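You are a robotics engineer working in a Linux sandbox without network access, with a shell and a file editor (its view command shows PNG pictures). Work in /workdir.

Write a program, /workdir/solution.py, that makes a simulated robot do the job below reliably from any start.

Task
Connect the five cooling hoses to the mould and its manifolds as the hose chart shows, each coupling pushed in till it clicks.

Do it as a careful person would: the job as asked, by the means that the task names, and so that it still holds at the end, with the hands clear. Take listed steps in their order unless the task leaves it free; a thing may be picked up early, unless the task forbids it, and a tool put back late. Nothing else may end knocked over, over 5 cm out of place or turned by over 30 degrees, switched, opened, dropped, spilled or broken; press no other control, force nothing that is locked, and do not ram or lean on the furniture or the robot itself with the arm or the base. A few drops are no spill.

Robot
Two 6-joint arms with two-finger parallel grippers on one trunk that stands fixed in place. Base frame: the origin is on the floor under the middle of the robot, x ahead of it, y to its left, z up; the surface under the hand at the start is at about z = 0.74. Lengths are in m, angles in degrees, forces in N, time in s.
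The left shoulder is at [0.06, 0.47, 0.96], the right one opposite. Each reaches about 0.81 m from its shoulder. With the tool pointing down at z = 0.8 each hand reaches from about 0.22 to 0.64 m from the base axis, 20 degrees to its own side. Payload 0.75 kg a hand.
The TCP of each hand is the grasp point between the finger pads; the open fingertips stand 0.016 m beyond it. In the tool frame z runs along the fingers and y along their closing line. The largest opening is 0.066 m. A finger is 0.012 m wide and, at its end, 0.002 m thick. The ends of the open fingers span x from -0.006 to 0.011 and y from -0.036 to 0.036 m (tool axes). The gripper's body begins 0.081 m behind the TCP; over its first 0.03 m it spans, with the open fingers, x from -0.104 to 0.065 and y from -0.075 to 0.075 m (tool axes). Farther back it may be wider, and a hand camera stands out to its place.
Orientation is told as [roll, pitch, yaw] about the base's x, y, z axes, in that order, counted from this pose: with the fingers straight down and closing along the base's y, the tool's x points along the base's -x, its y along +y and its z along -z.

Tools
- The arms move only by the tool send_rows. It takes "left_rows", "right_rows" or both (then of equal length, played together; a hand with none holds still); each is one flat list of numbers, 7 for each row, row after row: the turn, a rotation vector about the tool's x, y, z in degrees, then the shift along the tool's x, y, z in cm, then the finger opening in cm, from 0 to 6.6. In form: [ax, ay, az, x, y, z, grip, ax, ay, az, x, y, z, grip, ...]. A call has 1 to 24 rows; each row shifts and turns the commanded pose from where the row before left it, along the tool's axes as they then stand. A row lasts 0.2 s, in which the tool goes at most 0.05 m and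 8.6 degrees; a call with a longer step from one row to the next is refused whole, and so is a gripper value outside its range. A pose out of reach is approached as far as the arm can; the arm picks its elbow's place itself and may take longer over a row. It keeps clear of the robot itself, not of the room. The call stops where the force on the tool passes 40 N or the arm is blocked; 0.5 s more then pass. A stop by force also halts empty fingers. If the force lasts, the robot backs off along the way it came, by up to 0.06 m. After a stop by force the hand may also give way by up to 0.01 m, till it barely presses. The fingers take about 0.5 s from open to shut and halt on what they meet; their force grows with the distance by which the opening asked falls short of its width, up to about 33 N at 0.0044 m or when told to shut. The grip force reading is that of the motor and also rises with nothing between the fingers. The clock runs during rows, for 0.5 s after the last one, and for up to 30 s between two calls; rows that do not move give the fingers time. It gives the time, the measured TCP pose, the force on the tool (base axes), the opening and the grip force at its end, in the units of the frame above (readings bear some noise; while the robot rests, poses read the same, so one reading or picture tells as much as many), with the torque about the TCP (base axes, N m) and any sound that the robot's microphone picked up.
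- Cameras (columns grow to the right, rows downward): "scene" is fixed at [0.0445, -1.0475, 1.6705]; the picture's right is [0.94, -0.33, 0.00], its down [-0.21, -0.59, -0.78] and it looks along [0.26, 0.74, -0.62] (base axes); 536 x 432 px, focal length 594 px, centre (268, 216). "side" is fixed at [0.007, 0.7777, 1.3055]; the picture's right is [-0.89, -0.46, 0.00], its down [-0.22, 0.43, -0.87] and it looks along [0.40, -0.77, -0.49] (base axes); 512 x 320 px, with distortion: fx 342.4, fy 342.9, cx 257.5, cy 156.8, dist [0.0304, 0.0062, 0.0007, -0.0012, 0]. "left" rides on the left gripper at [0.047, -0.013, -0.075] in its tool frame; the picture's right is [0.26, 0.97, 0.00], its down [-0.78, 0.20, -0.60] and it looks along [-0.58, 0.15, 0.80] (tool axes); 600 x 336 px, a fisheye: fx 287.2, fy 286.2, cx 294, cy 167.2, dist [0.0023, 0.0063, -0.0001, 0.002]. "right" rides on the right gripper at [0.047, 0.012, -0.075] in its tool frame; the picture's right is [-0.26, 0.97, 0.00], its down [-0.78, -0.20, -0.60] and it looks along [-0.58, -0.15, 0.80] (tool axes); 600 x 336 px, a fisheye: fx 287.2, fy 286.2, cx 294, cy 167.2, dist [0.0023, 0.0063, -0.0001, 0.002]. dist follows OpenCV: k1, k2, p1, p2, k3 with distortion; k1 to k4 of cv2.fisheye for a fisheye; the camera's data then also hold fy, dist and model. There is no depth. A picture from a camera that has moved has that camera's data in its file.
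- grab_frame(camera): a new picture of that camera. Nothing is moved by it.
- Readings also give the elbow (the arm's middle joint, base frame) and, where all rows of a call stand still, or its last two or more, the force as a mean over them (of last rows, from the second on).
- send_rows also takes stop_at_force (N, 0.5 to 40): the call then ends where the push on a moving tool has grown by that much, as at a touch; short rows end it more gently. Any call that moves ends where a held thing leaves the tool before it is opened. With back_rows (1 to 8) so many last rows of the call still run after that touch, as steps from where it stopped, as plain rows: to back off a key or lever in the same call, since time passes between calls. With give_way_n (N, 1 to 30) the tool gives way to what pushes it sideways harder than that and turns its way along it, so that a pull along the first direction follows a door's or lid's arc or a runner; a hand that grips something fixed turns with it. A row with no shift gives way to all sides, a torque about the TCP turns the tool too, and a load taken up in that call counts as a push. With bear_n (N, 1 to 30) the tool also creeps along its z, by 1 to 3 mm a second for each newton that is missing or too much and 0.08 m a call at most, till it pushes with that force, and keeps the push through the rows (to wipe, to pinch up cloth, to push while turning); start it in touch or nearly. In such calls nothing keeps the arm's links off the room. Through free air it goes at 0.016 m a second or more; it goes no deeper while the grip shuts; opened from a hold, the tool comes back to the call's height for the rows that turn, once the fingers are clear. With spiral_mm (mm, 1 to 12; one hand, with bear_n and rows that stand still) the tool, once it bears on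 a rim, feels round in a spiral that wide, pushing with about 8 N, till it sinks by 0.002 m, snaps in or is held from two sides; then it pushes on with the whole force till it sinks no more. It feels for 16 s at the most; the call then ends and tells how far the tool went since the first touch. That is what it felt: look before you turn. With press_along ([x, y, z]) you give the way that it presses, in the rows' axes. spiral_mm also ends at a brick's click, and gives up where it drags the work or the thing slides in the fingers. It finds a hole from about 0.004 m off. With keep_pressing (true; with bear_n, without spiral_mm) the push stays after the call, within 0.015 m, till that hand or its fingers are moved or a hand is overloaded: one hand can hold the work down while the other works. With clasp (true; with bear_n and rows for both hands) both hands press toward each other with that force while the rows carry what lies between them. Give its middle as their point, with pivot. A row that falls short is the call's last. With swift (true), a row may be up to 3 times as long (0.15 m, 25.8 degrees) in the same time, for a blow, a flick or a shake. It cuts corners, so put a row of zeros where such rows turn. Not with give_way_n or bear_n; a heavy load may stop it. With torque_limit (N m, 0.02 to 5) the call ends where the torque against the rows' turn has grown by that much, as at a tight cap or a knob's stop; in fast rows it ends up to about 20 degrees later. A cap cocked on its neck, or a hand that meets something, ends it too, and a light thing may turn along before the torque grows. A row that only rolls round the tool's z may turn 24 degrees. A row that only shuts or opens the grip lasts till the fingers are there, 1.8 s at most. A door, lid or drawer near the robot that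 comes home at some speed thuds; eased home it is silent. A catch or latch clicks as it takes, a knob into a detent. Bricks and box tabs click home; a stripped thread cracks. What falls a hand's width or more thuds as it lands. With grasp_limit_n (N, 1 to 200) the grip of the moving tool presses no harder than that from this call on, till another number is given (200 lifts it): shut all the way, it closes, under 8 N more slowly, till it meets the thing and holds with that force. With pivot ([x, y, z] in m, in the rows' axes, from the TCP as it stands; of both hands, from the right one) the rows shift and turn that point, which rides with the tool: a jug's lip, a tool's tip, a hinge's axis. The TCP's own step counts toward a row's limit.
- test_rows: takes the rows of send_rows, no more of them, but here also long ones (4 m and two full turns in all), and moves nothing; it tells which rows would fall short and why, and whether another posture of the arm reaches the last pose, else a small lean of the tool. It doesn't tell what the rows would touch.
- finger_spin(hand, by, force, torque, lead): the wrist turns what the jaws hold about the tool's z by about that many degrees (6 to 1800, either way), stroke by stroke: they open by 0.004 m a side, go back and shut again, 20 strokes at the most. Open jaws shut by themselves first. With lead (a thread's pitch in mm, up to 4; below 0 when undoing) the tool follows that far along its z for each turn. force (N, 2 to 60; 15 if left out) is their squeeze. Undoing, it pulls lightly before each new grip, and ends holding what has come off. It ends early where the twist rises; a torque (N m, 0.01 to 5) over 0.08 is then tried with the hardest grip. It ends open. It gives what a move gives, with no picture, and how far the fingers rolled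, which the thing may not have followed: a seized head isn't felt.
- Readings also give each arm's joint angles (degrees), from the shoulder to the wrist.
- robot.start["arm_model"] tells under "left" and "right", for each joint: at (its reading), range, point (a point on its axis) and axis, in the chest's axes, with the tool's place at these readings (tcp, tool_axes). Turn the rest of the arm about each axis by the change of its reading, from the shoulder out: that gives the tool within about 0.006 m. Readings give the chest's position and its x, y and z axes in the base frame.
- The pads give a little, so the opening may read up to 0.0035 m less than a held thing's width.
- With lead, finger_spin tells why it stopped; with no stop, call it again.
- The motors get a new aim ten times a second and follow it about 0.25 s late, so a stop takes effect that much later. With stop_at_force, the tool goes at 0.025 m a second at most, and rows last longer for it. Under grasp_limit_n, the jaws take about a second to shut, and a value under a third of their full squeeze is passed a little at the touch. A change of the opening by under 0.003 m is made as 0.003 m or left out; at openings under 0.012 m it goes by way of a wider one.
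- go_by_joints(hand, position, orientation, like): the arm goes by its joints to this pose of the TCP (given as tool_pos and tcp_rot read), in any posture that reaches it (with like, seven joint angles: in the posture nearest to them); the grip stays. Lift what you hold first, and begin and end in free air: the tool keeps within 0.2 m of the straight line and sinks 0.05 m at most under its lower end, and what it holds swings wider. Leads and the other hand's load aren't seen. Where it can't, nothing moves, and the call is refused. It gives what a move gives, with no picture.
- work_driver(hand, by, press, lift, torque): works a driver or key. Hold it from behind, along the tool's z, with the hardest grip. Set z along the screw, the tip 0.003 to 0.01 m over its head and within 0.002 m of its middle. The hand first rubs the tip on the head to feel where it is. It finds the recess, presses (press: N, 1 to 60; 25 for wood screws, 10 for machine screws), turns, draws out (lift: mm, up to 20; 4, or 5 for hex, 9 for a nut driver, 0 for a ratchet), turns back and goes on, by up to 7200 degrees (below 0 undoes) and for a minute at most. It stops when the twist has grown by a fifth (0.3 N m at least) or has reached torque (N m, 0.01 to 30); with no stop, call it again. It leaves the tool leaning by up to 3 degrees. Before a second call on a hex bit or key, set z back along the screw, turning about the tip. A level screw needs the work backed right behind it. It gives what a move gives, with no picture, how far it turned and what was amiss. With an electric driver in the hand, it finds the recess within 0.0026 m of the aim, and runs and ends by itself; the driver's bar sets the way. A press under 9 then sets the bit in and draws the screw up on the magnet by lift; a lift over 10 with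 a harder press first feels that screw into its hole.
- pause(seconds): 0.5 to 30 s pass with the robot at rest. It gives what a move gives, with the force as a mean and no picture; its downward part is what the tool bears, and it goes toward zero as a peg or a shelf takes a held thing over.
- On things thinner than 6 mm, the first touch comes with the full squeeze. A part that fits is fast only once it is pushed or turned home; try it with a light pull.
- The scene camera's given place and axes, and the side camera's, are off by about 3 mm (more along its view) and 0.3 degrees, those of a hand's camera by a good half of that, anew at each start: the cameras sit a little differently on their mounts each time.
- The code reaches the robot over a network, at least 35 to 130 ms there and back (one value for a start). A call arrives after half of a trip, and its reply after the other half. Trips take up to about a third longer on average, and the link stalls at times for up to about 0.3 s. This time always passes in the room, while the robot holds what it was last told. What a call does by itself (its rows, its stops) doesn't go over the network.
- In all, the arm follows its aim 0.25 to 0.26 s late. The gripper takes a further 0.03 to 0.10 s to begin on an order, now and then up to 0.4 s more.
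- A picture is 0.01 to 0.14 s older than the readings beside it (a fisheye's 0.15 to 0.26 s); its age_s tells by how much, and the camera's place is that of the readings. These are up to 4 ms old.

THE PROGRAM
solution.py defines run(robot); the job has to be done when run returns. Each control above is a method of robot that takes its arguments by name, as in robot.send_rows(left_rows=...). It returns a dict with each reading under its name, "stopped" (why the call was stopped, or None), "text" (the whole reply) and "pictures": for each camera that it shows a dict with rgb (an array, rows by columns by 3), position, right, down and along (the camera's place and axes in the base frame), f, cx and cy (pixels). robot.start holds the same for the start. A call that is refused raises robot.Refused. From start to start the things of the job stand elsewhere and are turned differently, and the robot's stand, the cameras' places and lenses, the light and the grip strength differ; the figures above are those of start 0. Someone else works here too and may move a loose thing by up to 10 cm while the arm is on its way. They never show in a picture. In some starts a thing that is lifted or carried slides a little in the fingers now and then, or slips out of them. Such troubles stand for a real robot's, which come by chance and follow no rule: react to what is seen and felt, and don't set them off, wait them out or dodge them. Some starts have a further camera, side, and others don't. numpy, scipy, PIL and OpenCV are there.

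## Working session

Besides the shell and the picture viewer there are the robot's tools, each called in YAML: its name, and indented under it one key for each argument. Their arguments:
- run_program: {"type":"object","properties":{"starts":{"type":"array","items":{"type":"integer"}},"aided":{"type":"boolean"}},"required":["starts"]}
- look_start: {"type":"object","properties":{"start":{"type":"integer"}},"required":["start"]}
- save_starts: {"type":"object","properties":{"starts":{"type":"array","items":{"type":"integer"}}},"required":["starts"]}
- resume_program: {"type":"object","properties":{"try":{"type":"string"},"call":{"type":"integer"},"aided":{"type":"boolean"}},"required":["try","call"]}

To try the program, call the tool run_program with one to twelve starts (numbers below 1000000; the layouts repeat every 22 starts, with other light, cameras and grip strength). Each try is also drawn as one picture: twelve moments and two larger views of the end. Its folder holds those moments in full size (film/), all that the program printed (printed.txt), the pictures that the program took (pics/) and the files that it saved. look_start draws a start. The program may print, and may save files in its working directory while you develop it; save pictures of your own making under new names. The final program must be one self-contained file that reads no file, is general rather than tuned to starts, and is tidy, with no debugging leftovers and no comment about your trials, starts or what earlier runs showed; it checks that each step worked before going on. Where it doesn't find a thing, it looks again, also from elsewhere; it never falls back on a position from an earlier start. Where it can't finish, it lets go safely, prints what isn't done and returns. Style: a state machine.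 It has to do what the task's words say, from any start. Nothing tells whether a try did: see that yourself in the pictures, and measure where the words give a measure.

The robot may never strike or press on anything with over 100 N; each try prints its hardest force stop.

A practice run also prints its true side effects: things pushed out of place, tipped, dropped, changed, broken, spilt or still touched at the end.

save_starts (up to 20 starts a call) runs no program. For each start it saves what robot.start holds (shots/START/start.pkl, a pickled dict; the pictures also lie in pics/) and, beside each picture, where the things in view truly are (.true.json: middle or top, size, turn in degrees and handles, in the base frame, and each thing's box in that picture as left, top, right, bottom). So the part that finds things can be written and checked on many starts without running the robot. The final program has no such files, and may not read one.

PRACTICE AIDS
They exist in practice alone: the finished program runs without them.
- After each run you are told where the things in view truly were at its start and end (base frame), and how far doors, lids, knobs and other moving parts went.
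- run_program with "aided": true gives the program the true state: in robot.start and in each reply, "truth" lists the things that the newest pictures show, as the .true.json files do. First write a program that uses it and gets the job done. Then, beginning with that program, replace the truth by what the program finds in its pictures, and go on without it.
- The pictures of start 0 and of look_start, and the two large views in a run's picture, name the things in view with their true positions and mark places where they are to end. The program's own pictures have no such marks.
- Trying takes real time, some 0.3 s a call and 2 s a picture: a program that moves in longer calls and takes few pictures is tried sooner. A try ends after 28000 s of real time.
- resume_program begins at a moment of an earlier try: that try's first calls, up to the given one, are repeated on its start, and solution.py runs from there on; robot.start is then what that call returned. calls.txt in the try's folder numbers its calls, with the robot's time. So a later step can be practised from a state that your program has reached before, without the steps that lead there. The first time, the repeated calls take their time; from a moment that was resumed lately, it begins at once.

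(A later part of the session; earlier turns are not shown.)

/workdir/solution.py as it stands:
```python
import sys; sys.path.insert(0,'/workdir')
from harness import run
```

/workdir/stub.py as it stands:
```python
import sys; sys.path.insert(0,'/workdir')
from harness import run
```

run_program:
  starts: [155,159,160,163,165,166,167,168,169,173]

```text
start 155: the program ran to its end; ended at 884 s after 649 calls; force stops 0; side effects: none; picture: runs/038_start155/film.png
truly, at the start (base frame, m): blue hose middle [0.266, 0.319, 0.747]; blue coupling middle [0.384, 0.333, 0.748], turned -115.0 degrees; blue coupling middle [0.359, 0.234, 0.749], turned -105.0 degrees; blue hose middle [0.369, 0.228, 0.745]; blue coupling middle [0.481, 0.288, 0.748], turned -88.0 degrees; blue coupling middle [0.481, 0.168, 0.748], turned -92.0 degrees; black hose middle [0.344, 0.053, 0.746]; black coupling middle [0.471, 0.113, 0.748], turned -115.0 degrees; black coupling middle [0.421, 0.003, 0.748], turned -114.0 degrees; red hose middle [0.257, -0.054, 0.748]; red coupling middle [0.347, 0.037, 0.749], turned -70.0 degrees; red coupling middle [0.377, -0.072, 0.748], turned -70.0 degrees; red hose middle [0.402, -0.301, 0.745]; red coupling middle [0.528, -0.317, 0.748], turned -125.0 degrees; red coupling middle [0.458, -0.414, 0.748], turned -125.0 degrees
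truly, at the end (base frame, m): blue hose middle [0.409, 0.166, 0.774]; blue coupling middle [0.513, 0.265, 0.79], turned -90.0 degrees; blue coupling middle [0.513, 0.072, 0.79], turned -90.0 degrees; blue hose middle [0.405, 0.237, 0.774]; blue coupling middle [0.513, 0.312, 0.79], turned -90.0 degrees; blue coupling middle [0.513, 0.162, 0.79], turned -90.0 degrees; black hose middle [0.423, 0.007, 0.77]; black coupling middle [0.513, 0.118, 0.79], turned -90.0 degrees; black coupling middle [0.513, -0.018, 0.79], turned -90.0 degrees; red hose middle [0.404, -0.139, 0.774]; red coupling middle [0.513, -0.063, 0.79], turned -90.0 degrees; red coupling middle [0.513, -0.212, 0.789], turned -89.0 degrees; red hose middle [0.409, -0.068, 0.772]; red coupling middle [0.513, 0.028, 0.79], turned -90.0 degrees; red coupling middle [0.513, -0.165, 0.79], turned -90.0 degrees
All five hoses are connected.

start 159: the program ran to its end; ended at 916 s after 689 calls; force stops 2, the hardest at 40 N; side effects: none; picture: runs/038_start159/film.png
truly, at the start (base frame, m): blue hose middle [0.271, 0.231, 0.745]; blue coupling middle [0.385, 0.27, 0.748], turned -100.0 degrees; blue coupling middle [0.379, 0.176, 0.748], turned -88.0 degrees; blue hose middle [0.301, 0.021, 0.745]; blue coupling middle [0.416, 0.072, 0.748], turned -94.0 degrees; blue coupling middle [0.409, -0.045, 0.748], turned -93.0 degrees; black hose middle [0.351, 0.1, 0.748]; black coupling middle [0.483, 0.12, 0.748], turned -104.0 degrees; black coupling middle [0.429, 0.007, 0.748], turned -109.0 degrees; red hose middle [0.316, -0.218, 0.745]; red coupling middle [0.418, -0.143, 0.748], turned -82.0 degrees; red coupling middle [0.435, -0.262, 0.748], turned -82.0 degrees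; red hose middle [0.371, -0.438, 0.745]; red coupling middle [0.489, -0.391, 0.748], turned -97.0 degrees; red coupling middle [0.475, -0.51, 0.748], turned -97.0 degrees
truly, at the end (base frame, m): blue hose middle [0.414, 0.107, 0.777]; blue coupling middle [0.513, 0.212, 0.79], turned -89.0 degrees; blue coupling middle [0.512, 0.062, 0.79], turned -88.0 degrees; blue hose middle [0.408, 0.068, 0.773]; blue coupling middle [0.513, 0.165, 0.79], turned -89.0 degrees; blue coupling middle [0.513, -0.027, 0.789], turned -90.0 degrees; black hose middle [0.407, -0.037, 0.77]; black coupling middle [0.513, 0.018, 0.79], turned -91.0 degrees; black coupling middle [0.513, -0.117, 0.79], turned -90.0 degrees; red hose middle [0.41, -0.169, 0.769]; red coupling middle [0.513, -0.072, 0.79], turned -90.0 degrees; red coupling middle [0.513, -0.265, 0.79], turned -90.0 degrees; red hose middle [0.405, -0.237, 0.772]; red coupling middle [0.513, -0.162, 0.79], turned -90.0 degrees; red coupling middle [0.513, -0.312, 0.79], turned -90.0 degrees
All five hoses are connected.

start 160: the program ran to its end; ended at 1095 s after 811 calls; force stops 3, the hardest at 40 N; side effects: none; picture: runs/038_start160/film.png
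truly, at the start (base frame, m): blue hose middle [0.467, 0.471, 0.745]; blue coupling middle [0.59, 0.497, 0.748], turned -107.0 degrees; blue coupling middle [0.556, 0.382, 0.748], turned -107.0 degrees; blue hose middle [0.354, 0.141, 0.745]; blue coupling middle [0.468, 0.195, 0.748], turned -92.0 degrees; blue coupling middle [0.463, 0.075, 0.748], turned -94.0 degrees; black hose middle [0.35, 0.107, 0.748]; black coupling middle [0.472, 0.12, 0.748], turned -114.0 degrees; black coupling middle [0.432, 0.007, 0.748], turned -114.0 degrees; red hose middle [0.342, -0.075, 0.745]; red coupling middle [0.467, -0.055, 0.748], turned -109.0 degrees; red coupling middle [0.427, -0.168, 0.748], turned -109.0 degrees; red hose middle [0.44, -0.304, 0.745]; red coupling middle [0.566, -0.304, 0.748], turned -118.0 degrees; red coupling middle [0.509, -0.41, 0.748], turned -118.0 degrees
truly, at the end (base frame, m): blue hose middle [0.405, 0.238, 0.773]; blue coupling middle [0.513, 0.312, 0.79], turned -91.0 degrees; blue coupling middle [0.513, 0.163, 0.79], turned -90.0 degrees; blue hose middle [0.409, 0.17, 0.77]; blue coupling middle [0.513, 0.265, 0.79], turned -89.0 degrees; blue coupling middle [0.513, 0.073, 0.79], turned -92.0 degrees; black hose middle [0.404, 0.05, 0.772]; black coupling middle [0.513, 0.117, 0.79], turned -90.0 degrees; black coupling middle [0.513, -0.017, 0.79], turned -90.0 degrees; red hose middle [0.405, -0.138, 0.773]; red coupling middle [0.513, -0.063, 0.79], turned -90.0 degrees; red coupling middle [0.513, -0.212, 0.79], turned -89.0 degrees; red hose middle [0.409, -0.068, 0.773]; red coupling middle [0.513, 0.027, 0.79], turned -89.0 degrees; red coupling middle [0.513, -0.165, 0.79], turned -90.0 degrees
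Setback: the coupling has turned too far in the fingers
All five hoses are connected.

start 163: the program ran to its end; ended at 988 s after 750 calls; force stops 3, the hardest at 40 N; side effects: none; picture: runs/038_start163/film.png
truly, at the start (base frame, m): blue hose middle [0.358, 0.441, 0.745]; blue coupling middle [0.484, 0.457, 0.748], turned -111.0 degrees; blue coupling middle [0.44, 0.345, 0.748], turned -111.0 degrees; blue hose middle [0.313, 0.255, 0.745]; blue coupling middle [0.431, 0.3, 0.748], turned -97.0 degrees; blue coupling middle [0.415, 0.181, 0.748], turned -97.0 degrees; black hose middle [0.327, 0.05, 0.745]; black coupling middle [0.432, 0.12, 0.748], turned -85.0 degrees; black coupling middle [0.443, 0.0, 0.748], turned -85.0 degrees; red hose middle [0.349, -0.083, 0.745]; red coupling middle [0.471, -0.05, 0.748], turned -103.0 degrees; red coupling middle [0.443, -0.167, 0.748], turned -103.0 degrees; red hose middle [0.359, -0.332, 0.745]; red coupling middle [0.477, -0.288, 0.748], turned -98.0 degrees; red coupling middle [0.46, -0.407, 0.748], turned -98.0 degrees
truly, at the end (base frame, m): blue hose middle [0.404, 0.237, 0.775]; blue coupling middle [0.513, 0.312, 0.79], turned -91.0 degrees; blue coupling middle [0.513, 0.163, 0.79], turned -90.0 degrees; blue hose middle [0.408, 0.171, 0.773]; blue coupling middle [0.513, 0.265, 0.79], turned -89.0 degrees; blue coupling middle [0.512, 0.073, 0.789], turned -92.0 degrees; black hose middle [0.406, 0.05, 0.767]; black coupling middle [0.513, 0.118, 0.79], turned -90.0 degrees; black coupling middle [0.513, -0.017, 0.79], turned -90.0 degrees; red hose middle [0.404, -0.138, 0.776]; red coupling middle [0.513, -0.062, 0.79], turned -89.0 degrees; red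 coupling middle [0.513, -0.212, 0.79], turned -90.0 degrees; red hose middle [0.409, -0.069, 0.773]; red coupling middle [0.513, 0.028, 0.79], turned -90.0 degrees; red coupling middle [0.513, -0.165, 0.79], turned -90.0 degrees
Setback: the coupling has turned too far in the fingers
Setback: the coupling did not click
Setback: a pose is out of the right arm's reach
All five hoses are connected.

start 165: the program ran to its end; ended at 796 s after 606 calls; force stops 2, the hardest at 40 N; side effects: none; picture: runs/038_start165/film.png
truly, at the start (base frame, m): blue hose middle [0.371, 0.423, 0.745]; blue coupling middle [0.448, 0.521, 0.748], turned -65.0 degrees; blue coupling middle [0.498, 0.412, 0.748], turned -65.0 degrees; blue hose middle [0.305, 0.248, 0.745]; blue coupling middle [0.379, 0.35, 0.748], turned -64.0 degrees; blue coupling middle [0.431, 0.242, 0.748], turned -64.0 degrees; black hose middle [0.329, 0.117, 0.745]; black coupling middle [0.449, 0.159, 0.748], turned -99.0 degrees; black coupling middle [0.43, 0.04, 0.748], turned -99.0 degrees; red hose middle [0.298, -0.066, 0.745]; red coupling middle [0.417, -0.022, 0.748], turned -98.0 degrees; red coupling middle [0.4, -0.141, 0.748], turned -98.0 degrees; red hose middle [0.371, -0.331, 0.745]; red coupling middle [0.437, -0.223, 0.748], turned -60.0 degrees; red coupling middle [0.498, -0.327, 0.748], turned -60.0 degrees
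truly, at the end (base frame, m): blue hose middle [0.404, 0.289, 0.774]; blue coupling middle [0.513, 0.362, 0.79], turned -90.0 degrees; blue coupling middle [0.513, 0.212, 0.79], turned -90.0 degrees; blue hose middle [0.409, 0.218, 0.773]; blue coupling middle [0.513, 0.315, 0.79], turned -90.0 degrees; blue coupling middle [0.513, 0.123, 0.79], turned -90.0 degrees; black hose middle [0.405, 0.1, 0.768]; black coupling middle [0.513, 0.168, 0.79], turned -90.0 degrees; black coupling middle [0.513, 0.032, 0.79], turned -90.0 degrees; red hose middle [0.409, -0.019, 0.773]; red coupling middle [0.513, 0.077, 0.79], turned -90.0 degrees; red coupling middle [0.513, -0.115, 0.79], turned -90.0 degrees; red hose middle [0.404, -0.087, 0.775]; red coupling middle [0.513, -0.013, 0.789], turned -89.0 degrees; red coupling middle [0.513, -0.162, 0.79], turned -90.0 degrees
All five hoses are connected.

start 166: the program ran to its end; ended at 855 s after 609 calls; force stops 2, the hardest at 40 N; side effects: none; picture: runs/038_start166/film.png
truly, at the start (base frame, m): blue hose middle [0.263, 0.338, 0.745]; blue coupling middle [0.386, 0.369, 0.748], turned -105.0 degrees; blue coupling middle [0.356, 0.253, 0.748], turned -105.0 degrees; blue hose middle [0.267, 0.122, 0.747]; blue coupling middle [0.375, 0.183, 0.748], turned -88.0 degrees; blue coupling middle [0.382, 0.069, 0.748], turned -89.0 degrees; black hose middle [0.303, 0.06, 0.745]; black coupling middle [0.418, 0.114, 0.748], turned -93.0 degrees; black coupling middle [0.411, -0.006, 0.748], turned -93.0 degrees; red hose middle [0.31, -0.178, 0.745]; red coupling middle [0.397, -0.086, 0.748], turned -72.0 degrees; red coupling middle [0.434, -0.2, 0.748], turned -72.0 degrees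; red hose middle [0.359, -0.41, 0.745]; red coupling middle [0.428, -0.304, 0.748], turned -61.0 degrees; red coupling middle [0.486, -0.409, 0.748], turned -61.0 degrees
truly, at the end (base frame, m): blue hose middle [0.404, 0.238, 0.775]; blue coupling middle [0.513, 0.312, 0.79], turned -91.0 degrees; blue coupling middle [0.513, 0.163, 0.79], turned -90.0 degrees; blue hose middle [0.408, 0.17, 0.773]; blue coupling middle [0.513, 0.265, 0.79], turned -90.0 degrees; blue coupling middle [0.513, 0.073, 0.79], turned -93.0 degrees; black hose middle [0.405, 0.051, 0.769]; black coupling middle [0.513, 0.118, 0.79], turned -91.0 degrees; black coupling middle [0.513, -0.017, 0.79], turned -90.0 degrees; red hose middle [0.408, -0.07, 0.772]; red coupling middle [0.511, 0.027, 0.79], turned -88.0 degrees; red coupling middle [0.513, -0.165, 0.79], turned -90.0 degrees; red hose middle [0.405, -0.137, 0.773]; red coupling middle [0.513, -0.063, 0.79], turned -89.0 degrees; red coupling middle [0.513, -0.212, 0.79], turned -90.0 degrees
All five hoses are connected.

start 167: the program ran to its end; ended at 836 s after 631 calls; force stops 2, the hardest at 40 N; side effects: none; picture: runs/038_start167/film.png
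truly, at the start (base frame, m): blue hose middle [0.385, 0.485, 0.745]; blue coupling middle [0.511, 0.499, 0.748], turned -112.0 degrees; blue coupling middle [0.467, 0.388, 0.748], turned -112.0 degrees; blue hose middle [0.362, 0.303, 0.745]; blue coupling middle [0.488, 0.32, 0.748], turned -111.0 degrees; blue coupling middle [0.445, 0.208, 0.748], turned -111.0 degrees; black hose middle [0.313, 0.023, 0.745]; black coupling middle [0.414, 0.099, 0.748], turned -82.0 degrees; black coupling middle [0.432, -0.02, 0.748], turned -82.0 degrees; red hose middle [0.359, -0.165, 0.745]; red coupling middle [0.422, -0.057, 0.748], turned -61.0 degrees; red coupling middle [0.498, -0.188, 0.748], turned -78.0 degrees; red hose middle [0.362, -0.153, 0.752]; red coupling middle [0.485, -0.134, 0.748], turned -109.0 degrees; red coupling middle [0.448, -0.246, 0.749], turned -110.0 degrees
truly, at the end (base frame, m): blue hose middle [0.404, 0.237, 0.775]; blue coupling middle [0.513, 0.312, 0.79], turned -90.0 degrees; blue coupling middle [0.513, 0.162, 0.79], turned -90.0 degrees; blue hose middle [0.408, 0.171, 0.773]; blue coupling middle [0.513, 0.265, 0.79], turned -90.0 degrees; blue coupling middle [0.513, 0.073, 0.79], turned -92.0 degrees; black hose middle [0.405, 0.051, 0.768]; black coupling middle [0.513, 0.118, 0.79], turned -90.0 degrees; black coupling middle [0.513, -0.018, 0.79], turned -90.0 degrees; red hose middle [0.405, -0.137, 0.773]; red coupling middle [0.513, -0.062, 0.79], turned -90.0 degrees; red coupling middle [0.513, -0.212, 0.79], turned -90.0 degrees; red hose middle [0.409, -0.068, 0.772]; red coupling middle [0.513, 0.027, 0.79], turned -89.0 degrees; red coupling middle [0.513, -0.165, 0.79], turned -90.0 degrees
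All five hoses are connected.

start 168: the program ran to its end; ended at 770 s after 546 calls; force stops 0; side effects: none; picture: runs/038_start168/film.png
truly, at the start (base frame, m): blue hose middle [0.37, 0.478, 0.745]; blue coupling middle [0.491, 0.516, 0.748], turned -101.0 degrees; blue coupling middle [0.468, 0.398, 0.748], turned -101.0 degrees; blue hose middle [0.27, 0.11, 0.748]; blue coupling middle [0.372, 0.178, 0.748], turned -83.0 degrees; blue coupling middle [0.389, 0.069, 0.748], turned -84.0 degrees; black hose middle [0.327, 0.057, 0.745]; black coupling middle [0.442, 0.109, 0.748], turned -94.0 degrees; black coupling middle [0.434, -0.01, 0.748], turned -94.0 degrees; red hose middle [0.342, -0.132, 0.745]; red coupling middle [0.454, -0.075, 0.748], turned -91.0 degrees; red coupling middle [0.452, -0.195, 0.748], turned -91.0 degrees; red hose middle [0.248, -0.18, 0.748]; red coupling middle [0.37, -0.143, 0.748], turned -99.0 degrees; red coupling middle [0.345, -0.261, 0.748], turned -103.0 degrees
truly, at the end (base frame, m): blue hose middle [0.404, 0.236, 0.775]; blue coupling middle [0.513, 0.312, 0.79], turned -90.0 degrees; blue coupling middle [0.513, 0.162, 0.79], turned -90.0 degrees; blue hose middle [0.409, 0.169, 0.774]; blue coupling middle [0.513, 0.265, 0.79], turned -90.0 degrees; blue coupling middle [0.513, 0.073, 0.79], turned -90.0 degrees; black hose middle [0.405, 0.05, 0.768]; black coupling middle [0.513, 0.118, 0.79], turned -90.0 degrees; black coupling middle [0.513, -0.018, 0.79], turned -89.0 degrees; red hose middle [0.406, -0.138, 0.77]; red coupling middle [0.513, -0.063, 0.79], turned -90.0 degrees; red coupling middle [0.513, -0.212, 0.79], turned -90.0 degrees; red hose middle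 [0.408, -0.068, 0.775]; red coupling middle [0.513, 0.028, 0.79], turned -90.0 degrees; red coupling middle [0.513, -0.165, 0.79], turned -90.0 degrees
All five hoses are connected.

start 169: the program ran to its end; ended at 710 s after 546 calls; force stops 0; side effects: none; picture: runs/038_start169/film.png
truly, at the start (base frame, m): blue hose middle [0.34, 0.203, 0.745]; blue coupling middle [0.383, 0.316, 0.748], turned -52.0 degrees; blue coupling middle [0.471, 0.228, 0.748], turned -56.0 degrees; blue hose middle [0.309, 0.171, 0.748]; blue coupling middle [0.411, 0.23, 0.748], turned -86.0 degrees; blue coupling middle [0.422, 0.166, 0.748], turned -64.0 degrees; black hose middle [0.356, 0.054, 0.748]; black coupling middle [0.465, 0.096, 0.748], turned -102.0 degrees; black coupling middle [0.466, -0.025, 0.748], turned -104.0 degrees; red hose middle [0.301, 0.024, 0.745]; red coupling middle [0.429, 0.062, 0.748], turned -99.0 degrees; red coupling middle [0.388, -0.067, 0.748], turned -105.0 degrees; red hose middle [0.323, -0.192, 0.745]; red coupling middle [0.434, -0.13, 0.748], turned -89.0 degrees; red coupling middle [0.435, -0.25, 0.748], turned -89.0 degrees
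truly, at the end (base frame, m): blue hose middle [0.405, 0.237, 0.773]; blue coupling middle [0.513, 0.312, 0.79], turned -90.0 degrees; blue coupling middle [0.513, 0.162, 0.79], turned -90.0 degrees; blue hose middle [0.408, 0.169, 0.779]; blue coupling middle [0.513, 0.265, 0.79], turned -90.0 degrees; blue coupling middle [0.513, 0.073, 0.79], turned -91.0 degrees; black hose middle [0.403, 0.051, 0.774]; black coupling middle [0.513, 0.117, 0.79], turned -90.0 degrees; black coupling middle [0.513, -0.017, 0.789], turned -89.0 degrees; red hose middle [0.409, -0.069, 0.772]; red coupling middle [0.513, 0.027, 0.79], turned -90.0 degrees; red coupling middle [0.513, -0.165, 0.79], turned -90.0 degrees; red hose middle [0.406, -0.137, 0.769]; red coupling middle [0.513, -0.062, 0.79], turned -90.0 degrees; red coupling middle [0.513, -0.212, 0.79], turned -90.0 degrees
All five hoses are connected.

start 173: the program ran to its end; ended at 753 s after 569 calls; force stops 1, the hardest at 40 N; side effects: none; picture: runs/038_start173/film.png
truly, at the start (base frame, m): blue hose middle [0.344, 0.49, 0.745]; blue coupling middle [0.469, 0.469, 0.748], turned -128.0 degrees; blue coupling middle [0.395, 0.374, 0.748], turned -128.0 degrees; blue hose middle [0.316, 0.19, 0.745]; blue coupling middle [0.385, 0.297, 0.748], turned -61.0 degrees; blue coupling middle [0.442, 0.192, 0.748], turned -61.0 degrees; black hose middle [0.305, 0.037, 0.748]; black coupling middle [0.382, 0.131, 0.748], turned -68.0 degrees; black coupling middle [0.43, 0.036, 0.748], turned -64.0 degrees; red hose middle [0.326, 0.001, 0.745]; red coupling middle [0.437, 0.065, 0.748], turned -86.0 degrees; red coupling middle [0.438, -0.054, 0.748], turned -87.0 degrees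; red hose middle [0.316, -0.172, 0.745]; red coupling middle [0.441, -0.153, 0.748], turned -110.0 degrees; red coupling middle [0.4, -0.266, 0.748], turned -110.0 degrees
truly, at the end (base frame, m): blue hose middle [0.404, 0.236, 0.776]; blue coupling middle [0.513, 0.312, 0.79], turned -91.0 degrees; blue coupling middle [0.513, 0.162, 0.79], turned -90.0 degrees; blue hose middle [0.408, 0.169, 0.776]; blue coupling middle [0.513, 0.265, 0.79], turned -90.0 degrees; blue coupling middle [0.513, 0.073, 0.79], turned -90.0 degrees; black hose middle [0.404, 0.05, 0.773]; black coupling middle [0.513, 0.118, 0.79], turned -90.0 degrees; black coupling middle [0.513, -0.018, 0.79], turned -90.0 degrees; red hose middle [0.409, -0.069, 0.772]; red coupling middle [0.513, 0.028, 0.79], turned -90.0 degrees; red coupling middle [0.513, -0.165, 0.79], turned -90.0 degrees; red hose middle [0.406, -0.138, 0.769]; red coupling middle [0.513, -0.062, 0.79], turned -90.0 degrees; red coupling middle [0.513, -0.212, 0.79], turned -90.0 degrees
All five hoses are connected.
```

```bash
cd /workdir; cp stub.py solution.py; ls runs/038_start166 runs/038_start166/pics | head -20; tail -5 runs/038_start166/calls.txt | cut -c1-200
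```

```text
runs/038_start166:
calls.txt
film
film.png
pics
printed.txt
solution.py

runs/038_start166/pics:
000_left.json
000_left.png
000_right.json
000_right.png
000_scene.json
000_scene.png
000_side.json
000_side.png
003_left.json
003_left.png
005_left.json
605 847.5 s send_rows
606 849.6 s send_rows
607 849.8 s grab_frame
608 853.0 s send_rows
609 854.9 s send_rows
```

run_program:
  starts: [166,163,160]

```text
start 166: the program ran to its end; ended at 852 s after 619 calls; force stops 2, the hardest at 40 N; side effects: none; picture: runs/039_start166/film.png
truly, at the start (base frame, m): blue hose middle [0.263, 0.338, 0.745]; blue coupling middle [0.386, 0.369, 0.748], turned -105.0 degrees; blue coupling middle [0.356, 0.253, 0.748], turned -105.0 degrees; blue hose middle [0.267, 0.122, 0.747]; blue coupling middle [0.375, 0.183, 0.748], turned -88.0 degrees; blue coupling middle [0.382, 0.069, 0.748], turned -89.0 degrees; black hose middle [0.303, 0.06, 0.745]; black coupling middle [0.418, 0.114, 0.748], turned -93.0 degrees; black coupling middle [0.411, -0.006, 0.748], turned -93.0 degrees; red hose middle [0.31, -0.178, 0.745]; red coupling middle [0.397, -0.086, 0.748], turned -72.0 degrees; red coupling middle [0.434, -0.2, 0.748], turned -72.0 degrees; red hose middle [0.359, -0.41, 0.745]; red coupling middle [0.428, -0.304, 0.748], turned -61.0 degrees; red coupling middle [0.486, -0.409, 0.748], turned -61.0 degrees
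truly, at the end (base frame, m): blue hose middle [0.404, 0.237, 0.776]; blue coupling middle [0.513, 0.312, 0.79], turned -90.0 degrees; blue coupling middle [0.513, 0.162, 0.79], turned -90.0 degrees; blue hose middle [0.408, 0.17, 0.774]; blue coupling middle [0.513, 0.265, 0.79], turned -90.0 degrees; blue coupling middle [0.513, 0.073, 0.79], turned -92.0 degrees; black hose middle [0.405, 0.051, 0.769]; black coupling middle [0.513, 0.118, 0.79], turned -90.0 degrees; black coupling middle [0.513, -0.017, 0.79], turned -90.0 degrees; red hose middle [0.409, -0.069, 0.773]; red coupling middle [0.513, 0.027, 0.79], turned -89.0 degrees; red coupling middle [0.513, -0.165, 0.79], turned -91.0 degrees; red hose middle [0.405, -0.137, 0.773]; red coupling middle [0.513, -0.063, 0.79], turned -89.0 degrees; red coupling middle [0.513, -0.212, 0.79], turned -90.0 degrees
[619] All five hoses are connected.
real 466 s

start 163: the program ran to its end; ended at 972 s after 756 calls; force stops 3, the hardest at 40 N; side effects: none; picture: runs/039_start163/film.png
truly, at the start (base frame, m): blue hose middle [0.358, 0.441, 0.745]; blue coupling middle [0.484, 0.457, 0.748], turned -111.0 degrees; blue coupling middle [0.44, 0.345, 0.748], turned -111.0 degrees; blue hose middle [0.313, 0.255, 0.745]; blue coupling middle [0.431, 0.3, 0.748], turned -97.0 degrees; blue coupling middle [0.415, 0.181, 0.748], turned -97.0 degrees; black hose middle [0.327, 0.05, 0.745]; black coupling middle [0.432, 0.12, 0.748], turned -85.0 degrees; black coupling middle [0.443, 0.0, 0.748], turned -85.0 degrees; red hose middle [0.349, -0.083, 0.745]; red coupling middle [0.471, -0.05, 0.748], turned -103.0 degrees; red coupling middle [0.443, -0.167, 0.748], turned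 -103.0 degrees; red hose middle [0.359, -0.332, 0.745]; red coupling middle [0.477, -0.288, 0.748], turned -98.0 degrees; red coupling middle [0.46, -0.407, 0.748], turned -98.0 degrees
truly, at the end (base frame, m): blue hose middle [0.404, 0.236, 0.773]; blue coupling middle [0.513, 0.312, 0.79], turned -90.0 degrees; blue coupling middle [0.513, 0.163, 0.79], turned -90.0 degrees; blue hose middle [0.408, 0.171, 0.773]; blue coupling middle [0.513, 0.265, 0.79], turned -90.0 degrees; blue coupling middle [0.513, 0.074, 0.79], turned -92.0 degrees; black hose middle [0.405, 0.05, 0.768]; black coupling middle [0.513, 0.118, 0.79], turned -90.0 degrees; black coupling middle [0.513, -0.017, 0.79], turned -90.0 degrees; red hose middle [0.405, -0.138, 0.773]; red coupling middle [0.513, -0.062, 0.79], turned -90.0 degrees; red coupling middle [0.513, -0.212, 0.79], turned -90.0 degrees; red hose middle [0.409, -0.067, 0.772]; red coupling middle [0.513, 0.028, 0.79], turned -90.0 degrees; red coupling middle [0.513, -0.165, 0.79], turned -90.0 degrees
[556] Setback: the coupling has turned too far in the fingers
[643] Setback: the coupling has turned too far in the fingers
[756] All five hoses are connected.
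real 567 s

start 160: the program ran to its end; ended at 906 s after 687 calls; force stops 1, the hardest at 40 N; side effects: none; picture: runs/039_start160/film.png
truly, at the start (base frame, m): blue hose middle [0.467, 0.471, 0.745]; blue coupling middle [0.59, 0.497, 0.748], turned -107.0 degrees; blue coupling middle [0.556, 0.382, 0.748], turned -107.0 degrees; blue hose middle [0.354, 0.141, 0.745]; blue coupling middle [0.468, 0.195, 0.748], turned -92.0 degrees; blue coupling middle [0.463, 0.075, 0.748], turned -94.0 degrees; black hose middle [0.35, 0.107, 0.748]; black coupling middle [0.472, 0.12, 0.748], turned -114.0 degrees; black coupling middle [0.432, 0.007, 0.748], turned -114.0 degrees; red hose middle [0.342, -0.075, 0.745]; red coupling middle [0.467, -0.055, 0.748], turned -109.0 degrees; red coupling middle [0.427, -0.168, 0.748], turned -109.0 degrees; red hose middle [0.44, -0.304, 0.745]; red coupling middle [0.566, -0.304, 0.748], turned -118.0 degrees; red coupling middle [0.509, -0.41, 0.748], turned -118.0 degrees
truly, at the end (base frame, m): blue hose middle [0.405, 0.238, 0.773]; blue coupling middle [0.513, 0.312, 0.79], turned -91.0 degrees; blue coupling middle [0.513, 0.163, 0.79], turned -90.0 degrees; blue hose middle [0.409, 0.169, 0.771]; blue coupling middle [0.513, 0.265, 0.79], turned -90.0 degrees; blue coupling middle [0.513, 0.073, 0.79], turned -90.0 degrees; black hose middle [0.404, 0.05, 0.772]; black coupling middle [0.513, 0.117, 0.79], turned -89.0 degrees; black coupling middle [0.513, -0.018, 0.79], turned -90.0 degrees; red hose middle [0.405, -0.139, 0.773]; red coupling middle [0.513, -0.063, 0.79], turned -90.0 degrees; red coupling middle [0.513, -0.212, 0.789], turned -89.0 degrees; red hose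 middle [0.409, -0.068, 0.773]; red coupling middle [0.513, 0.027, 0.79], turned -89.0 degrees; red coupling middle [0.513, -0.165, 0.79], turned -90.0 degrees
[687] All five hoses are connected.
real 528 s
```

```bash
cd /workdir && ls && cmp final.py final_v4.py && cp final.py solution.py && wc -l solution.py src/*.py
```

```text
RESUME
__pycache__
an1.py
an10.py
an11.py
an12.py
an13.py
an14.py
an15.py
an16.py
an17.py
an18.py
an19.py
an2.py
an20.py
an3.py
an4.py
an5.py
an6.py
an7.py
an8.py
an9.py
build.py
bundle.py
bundle2.py
bundle3.py
cam.py
dev.py
devrun.py
ex.py
exp.py
fallback_final.py
faults.py
final.py
final_v3.py
final_v4.py
harness.py
hv.py
kin.py
lay.py
lg.py
mkheld.py
nt.sh
pics
pk.sh
prog.py
pu.py
pv.py
reach.py
rec.py
rig0.py
rs.sh
runs
shots
solution.py
src
src_v1
src_v2
src_v3
src_v4
start0
stub.py
stubf.py
sv.py
sv2.py
t1.py
t10.py
t11.py
t12.py
t13.py
t14.py
t15.py
t16.py
t17.py
t18.py
t19.py
t2.py
t20.py
t3.py
t4.py
t5.py
t6.py
t7.py
t8.py
t9.py
tmp
unused.py
util.py
  1727 solution.py
    77 src/a_geometry.py
   169 src/b_camera.py
   150 src/c_mould.py
   126 src/d_arm.py
   253 src/e_coupling.py
   100 src/f_hose.py
   163 src/g_hand.py
   255 src/h_plan.py
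   442 src/i_job.py
  3462 total
```

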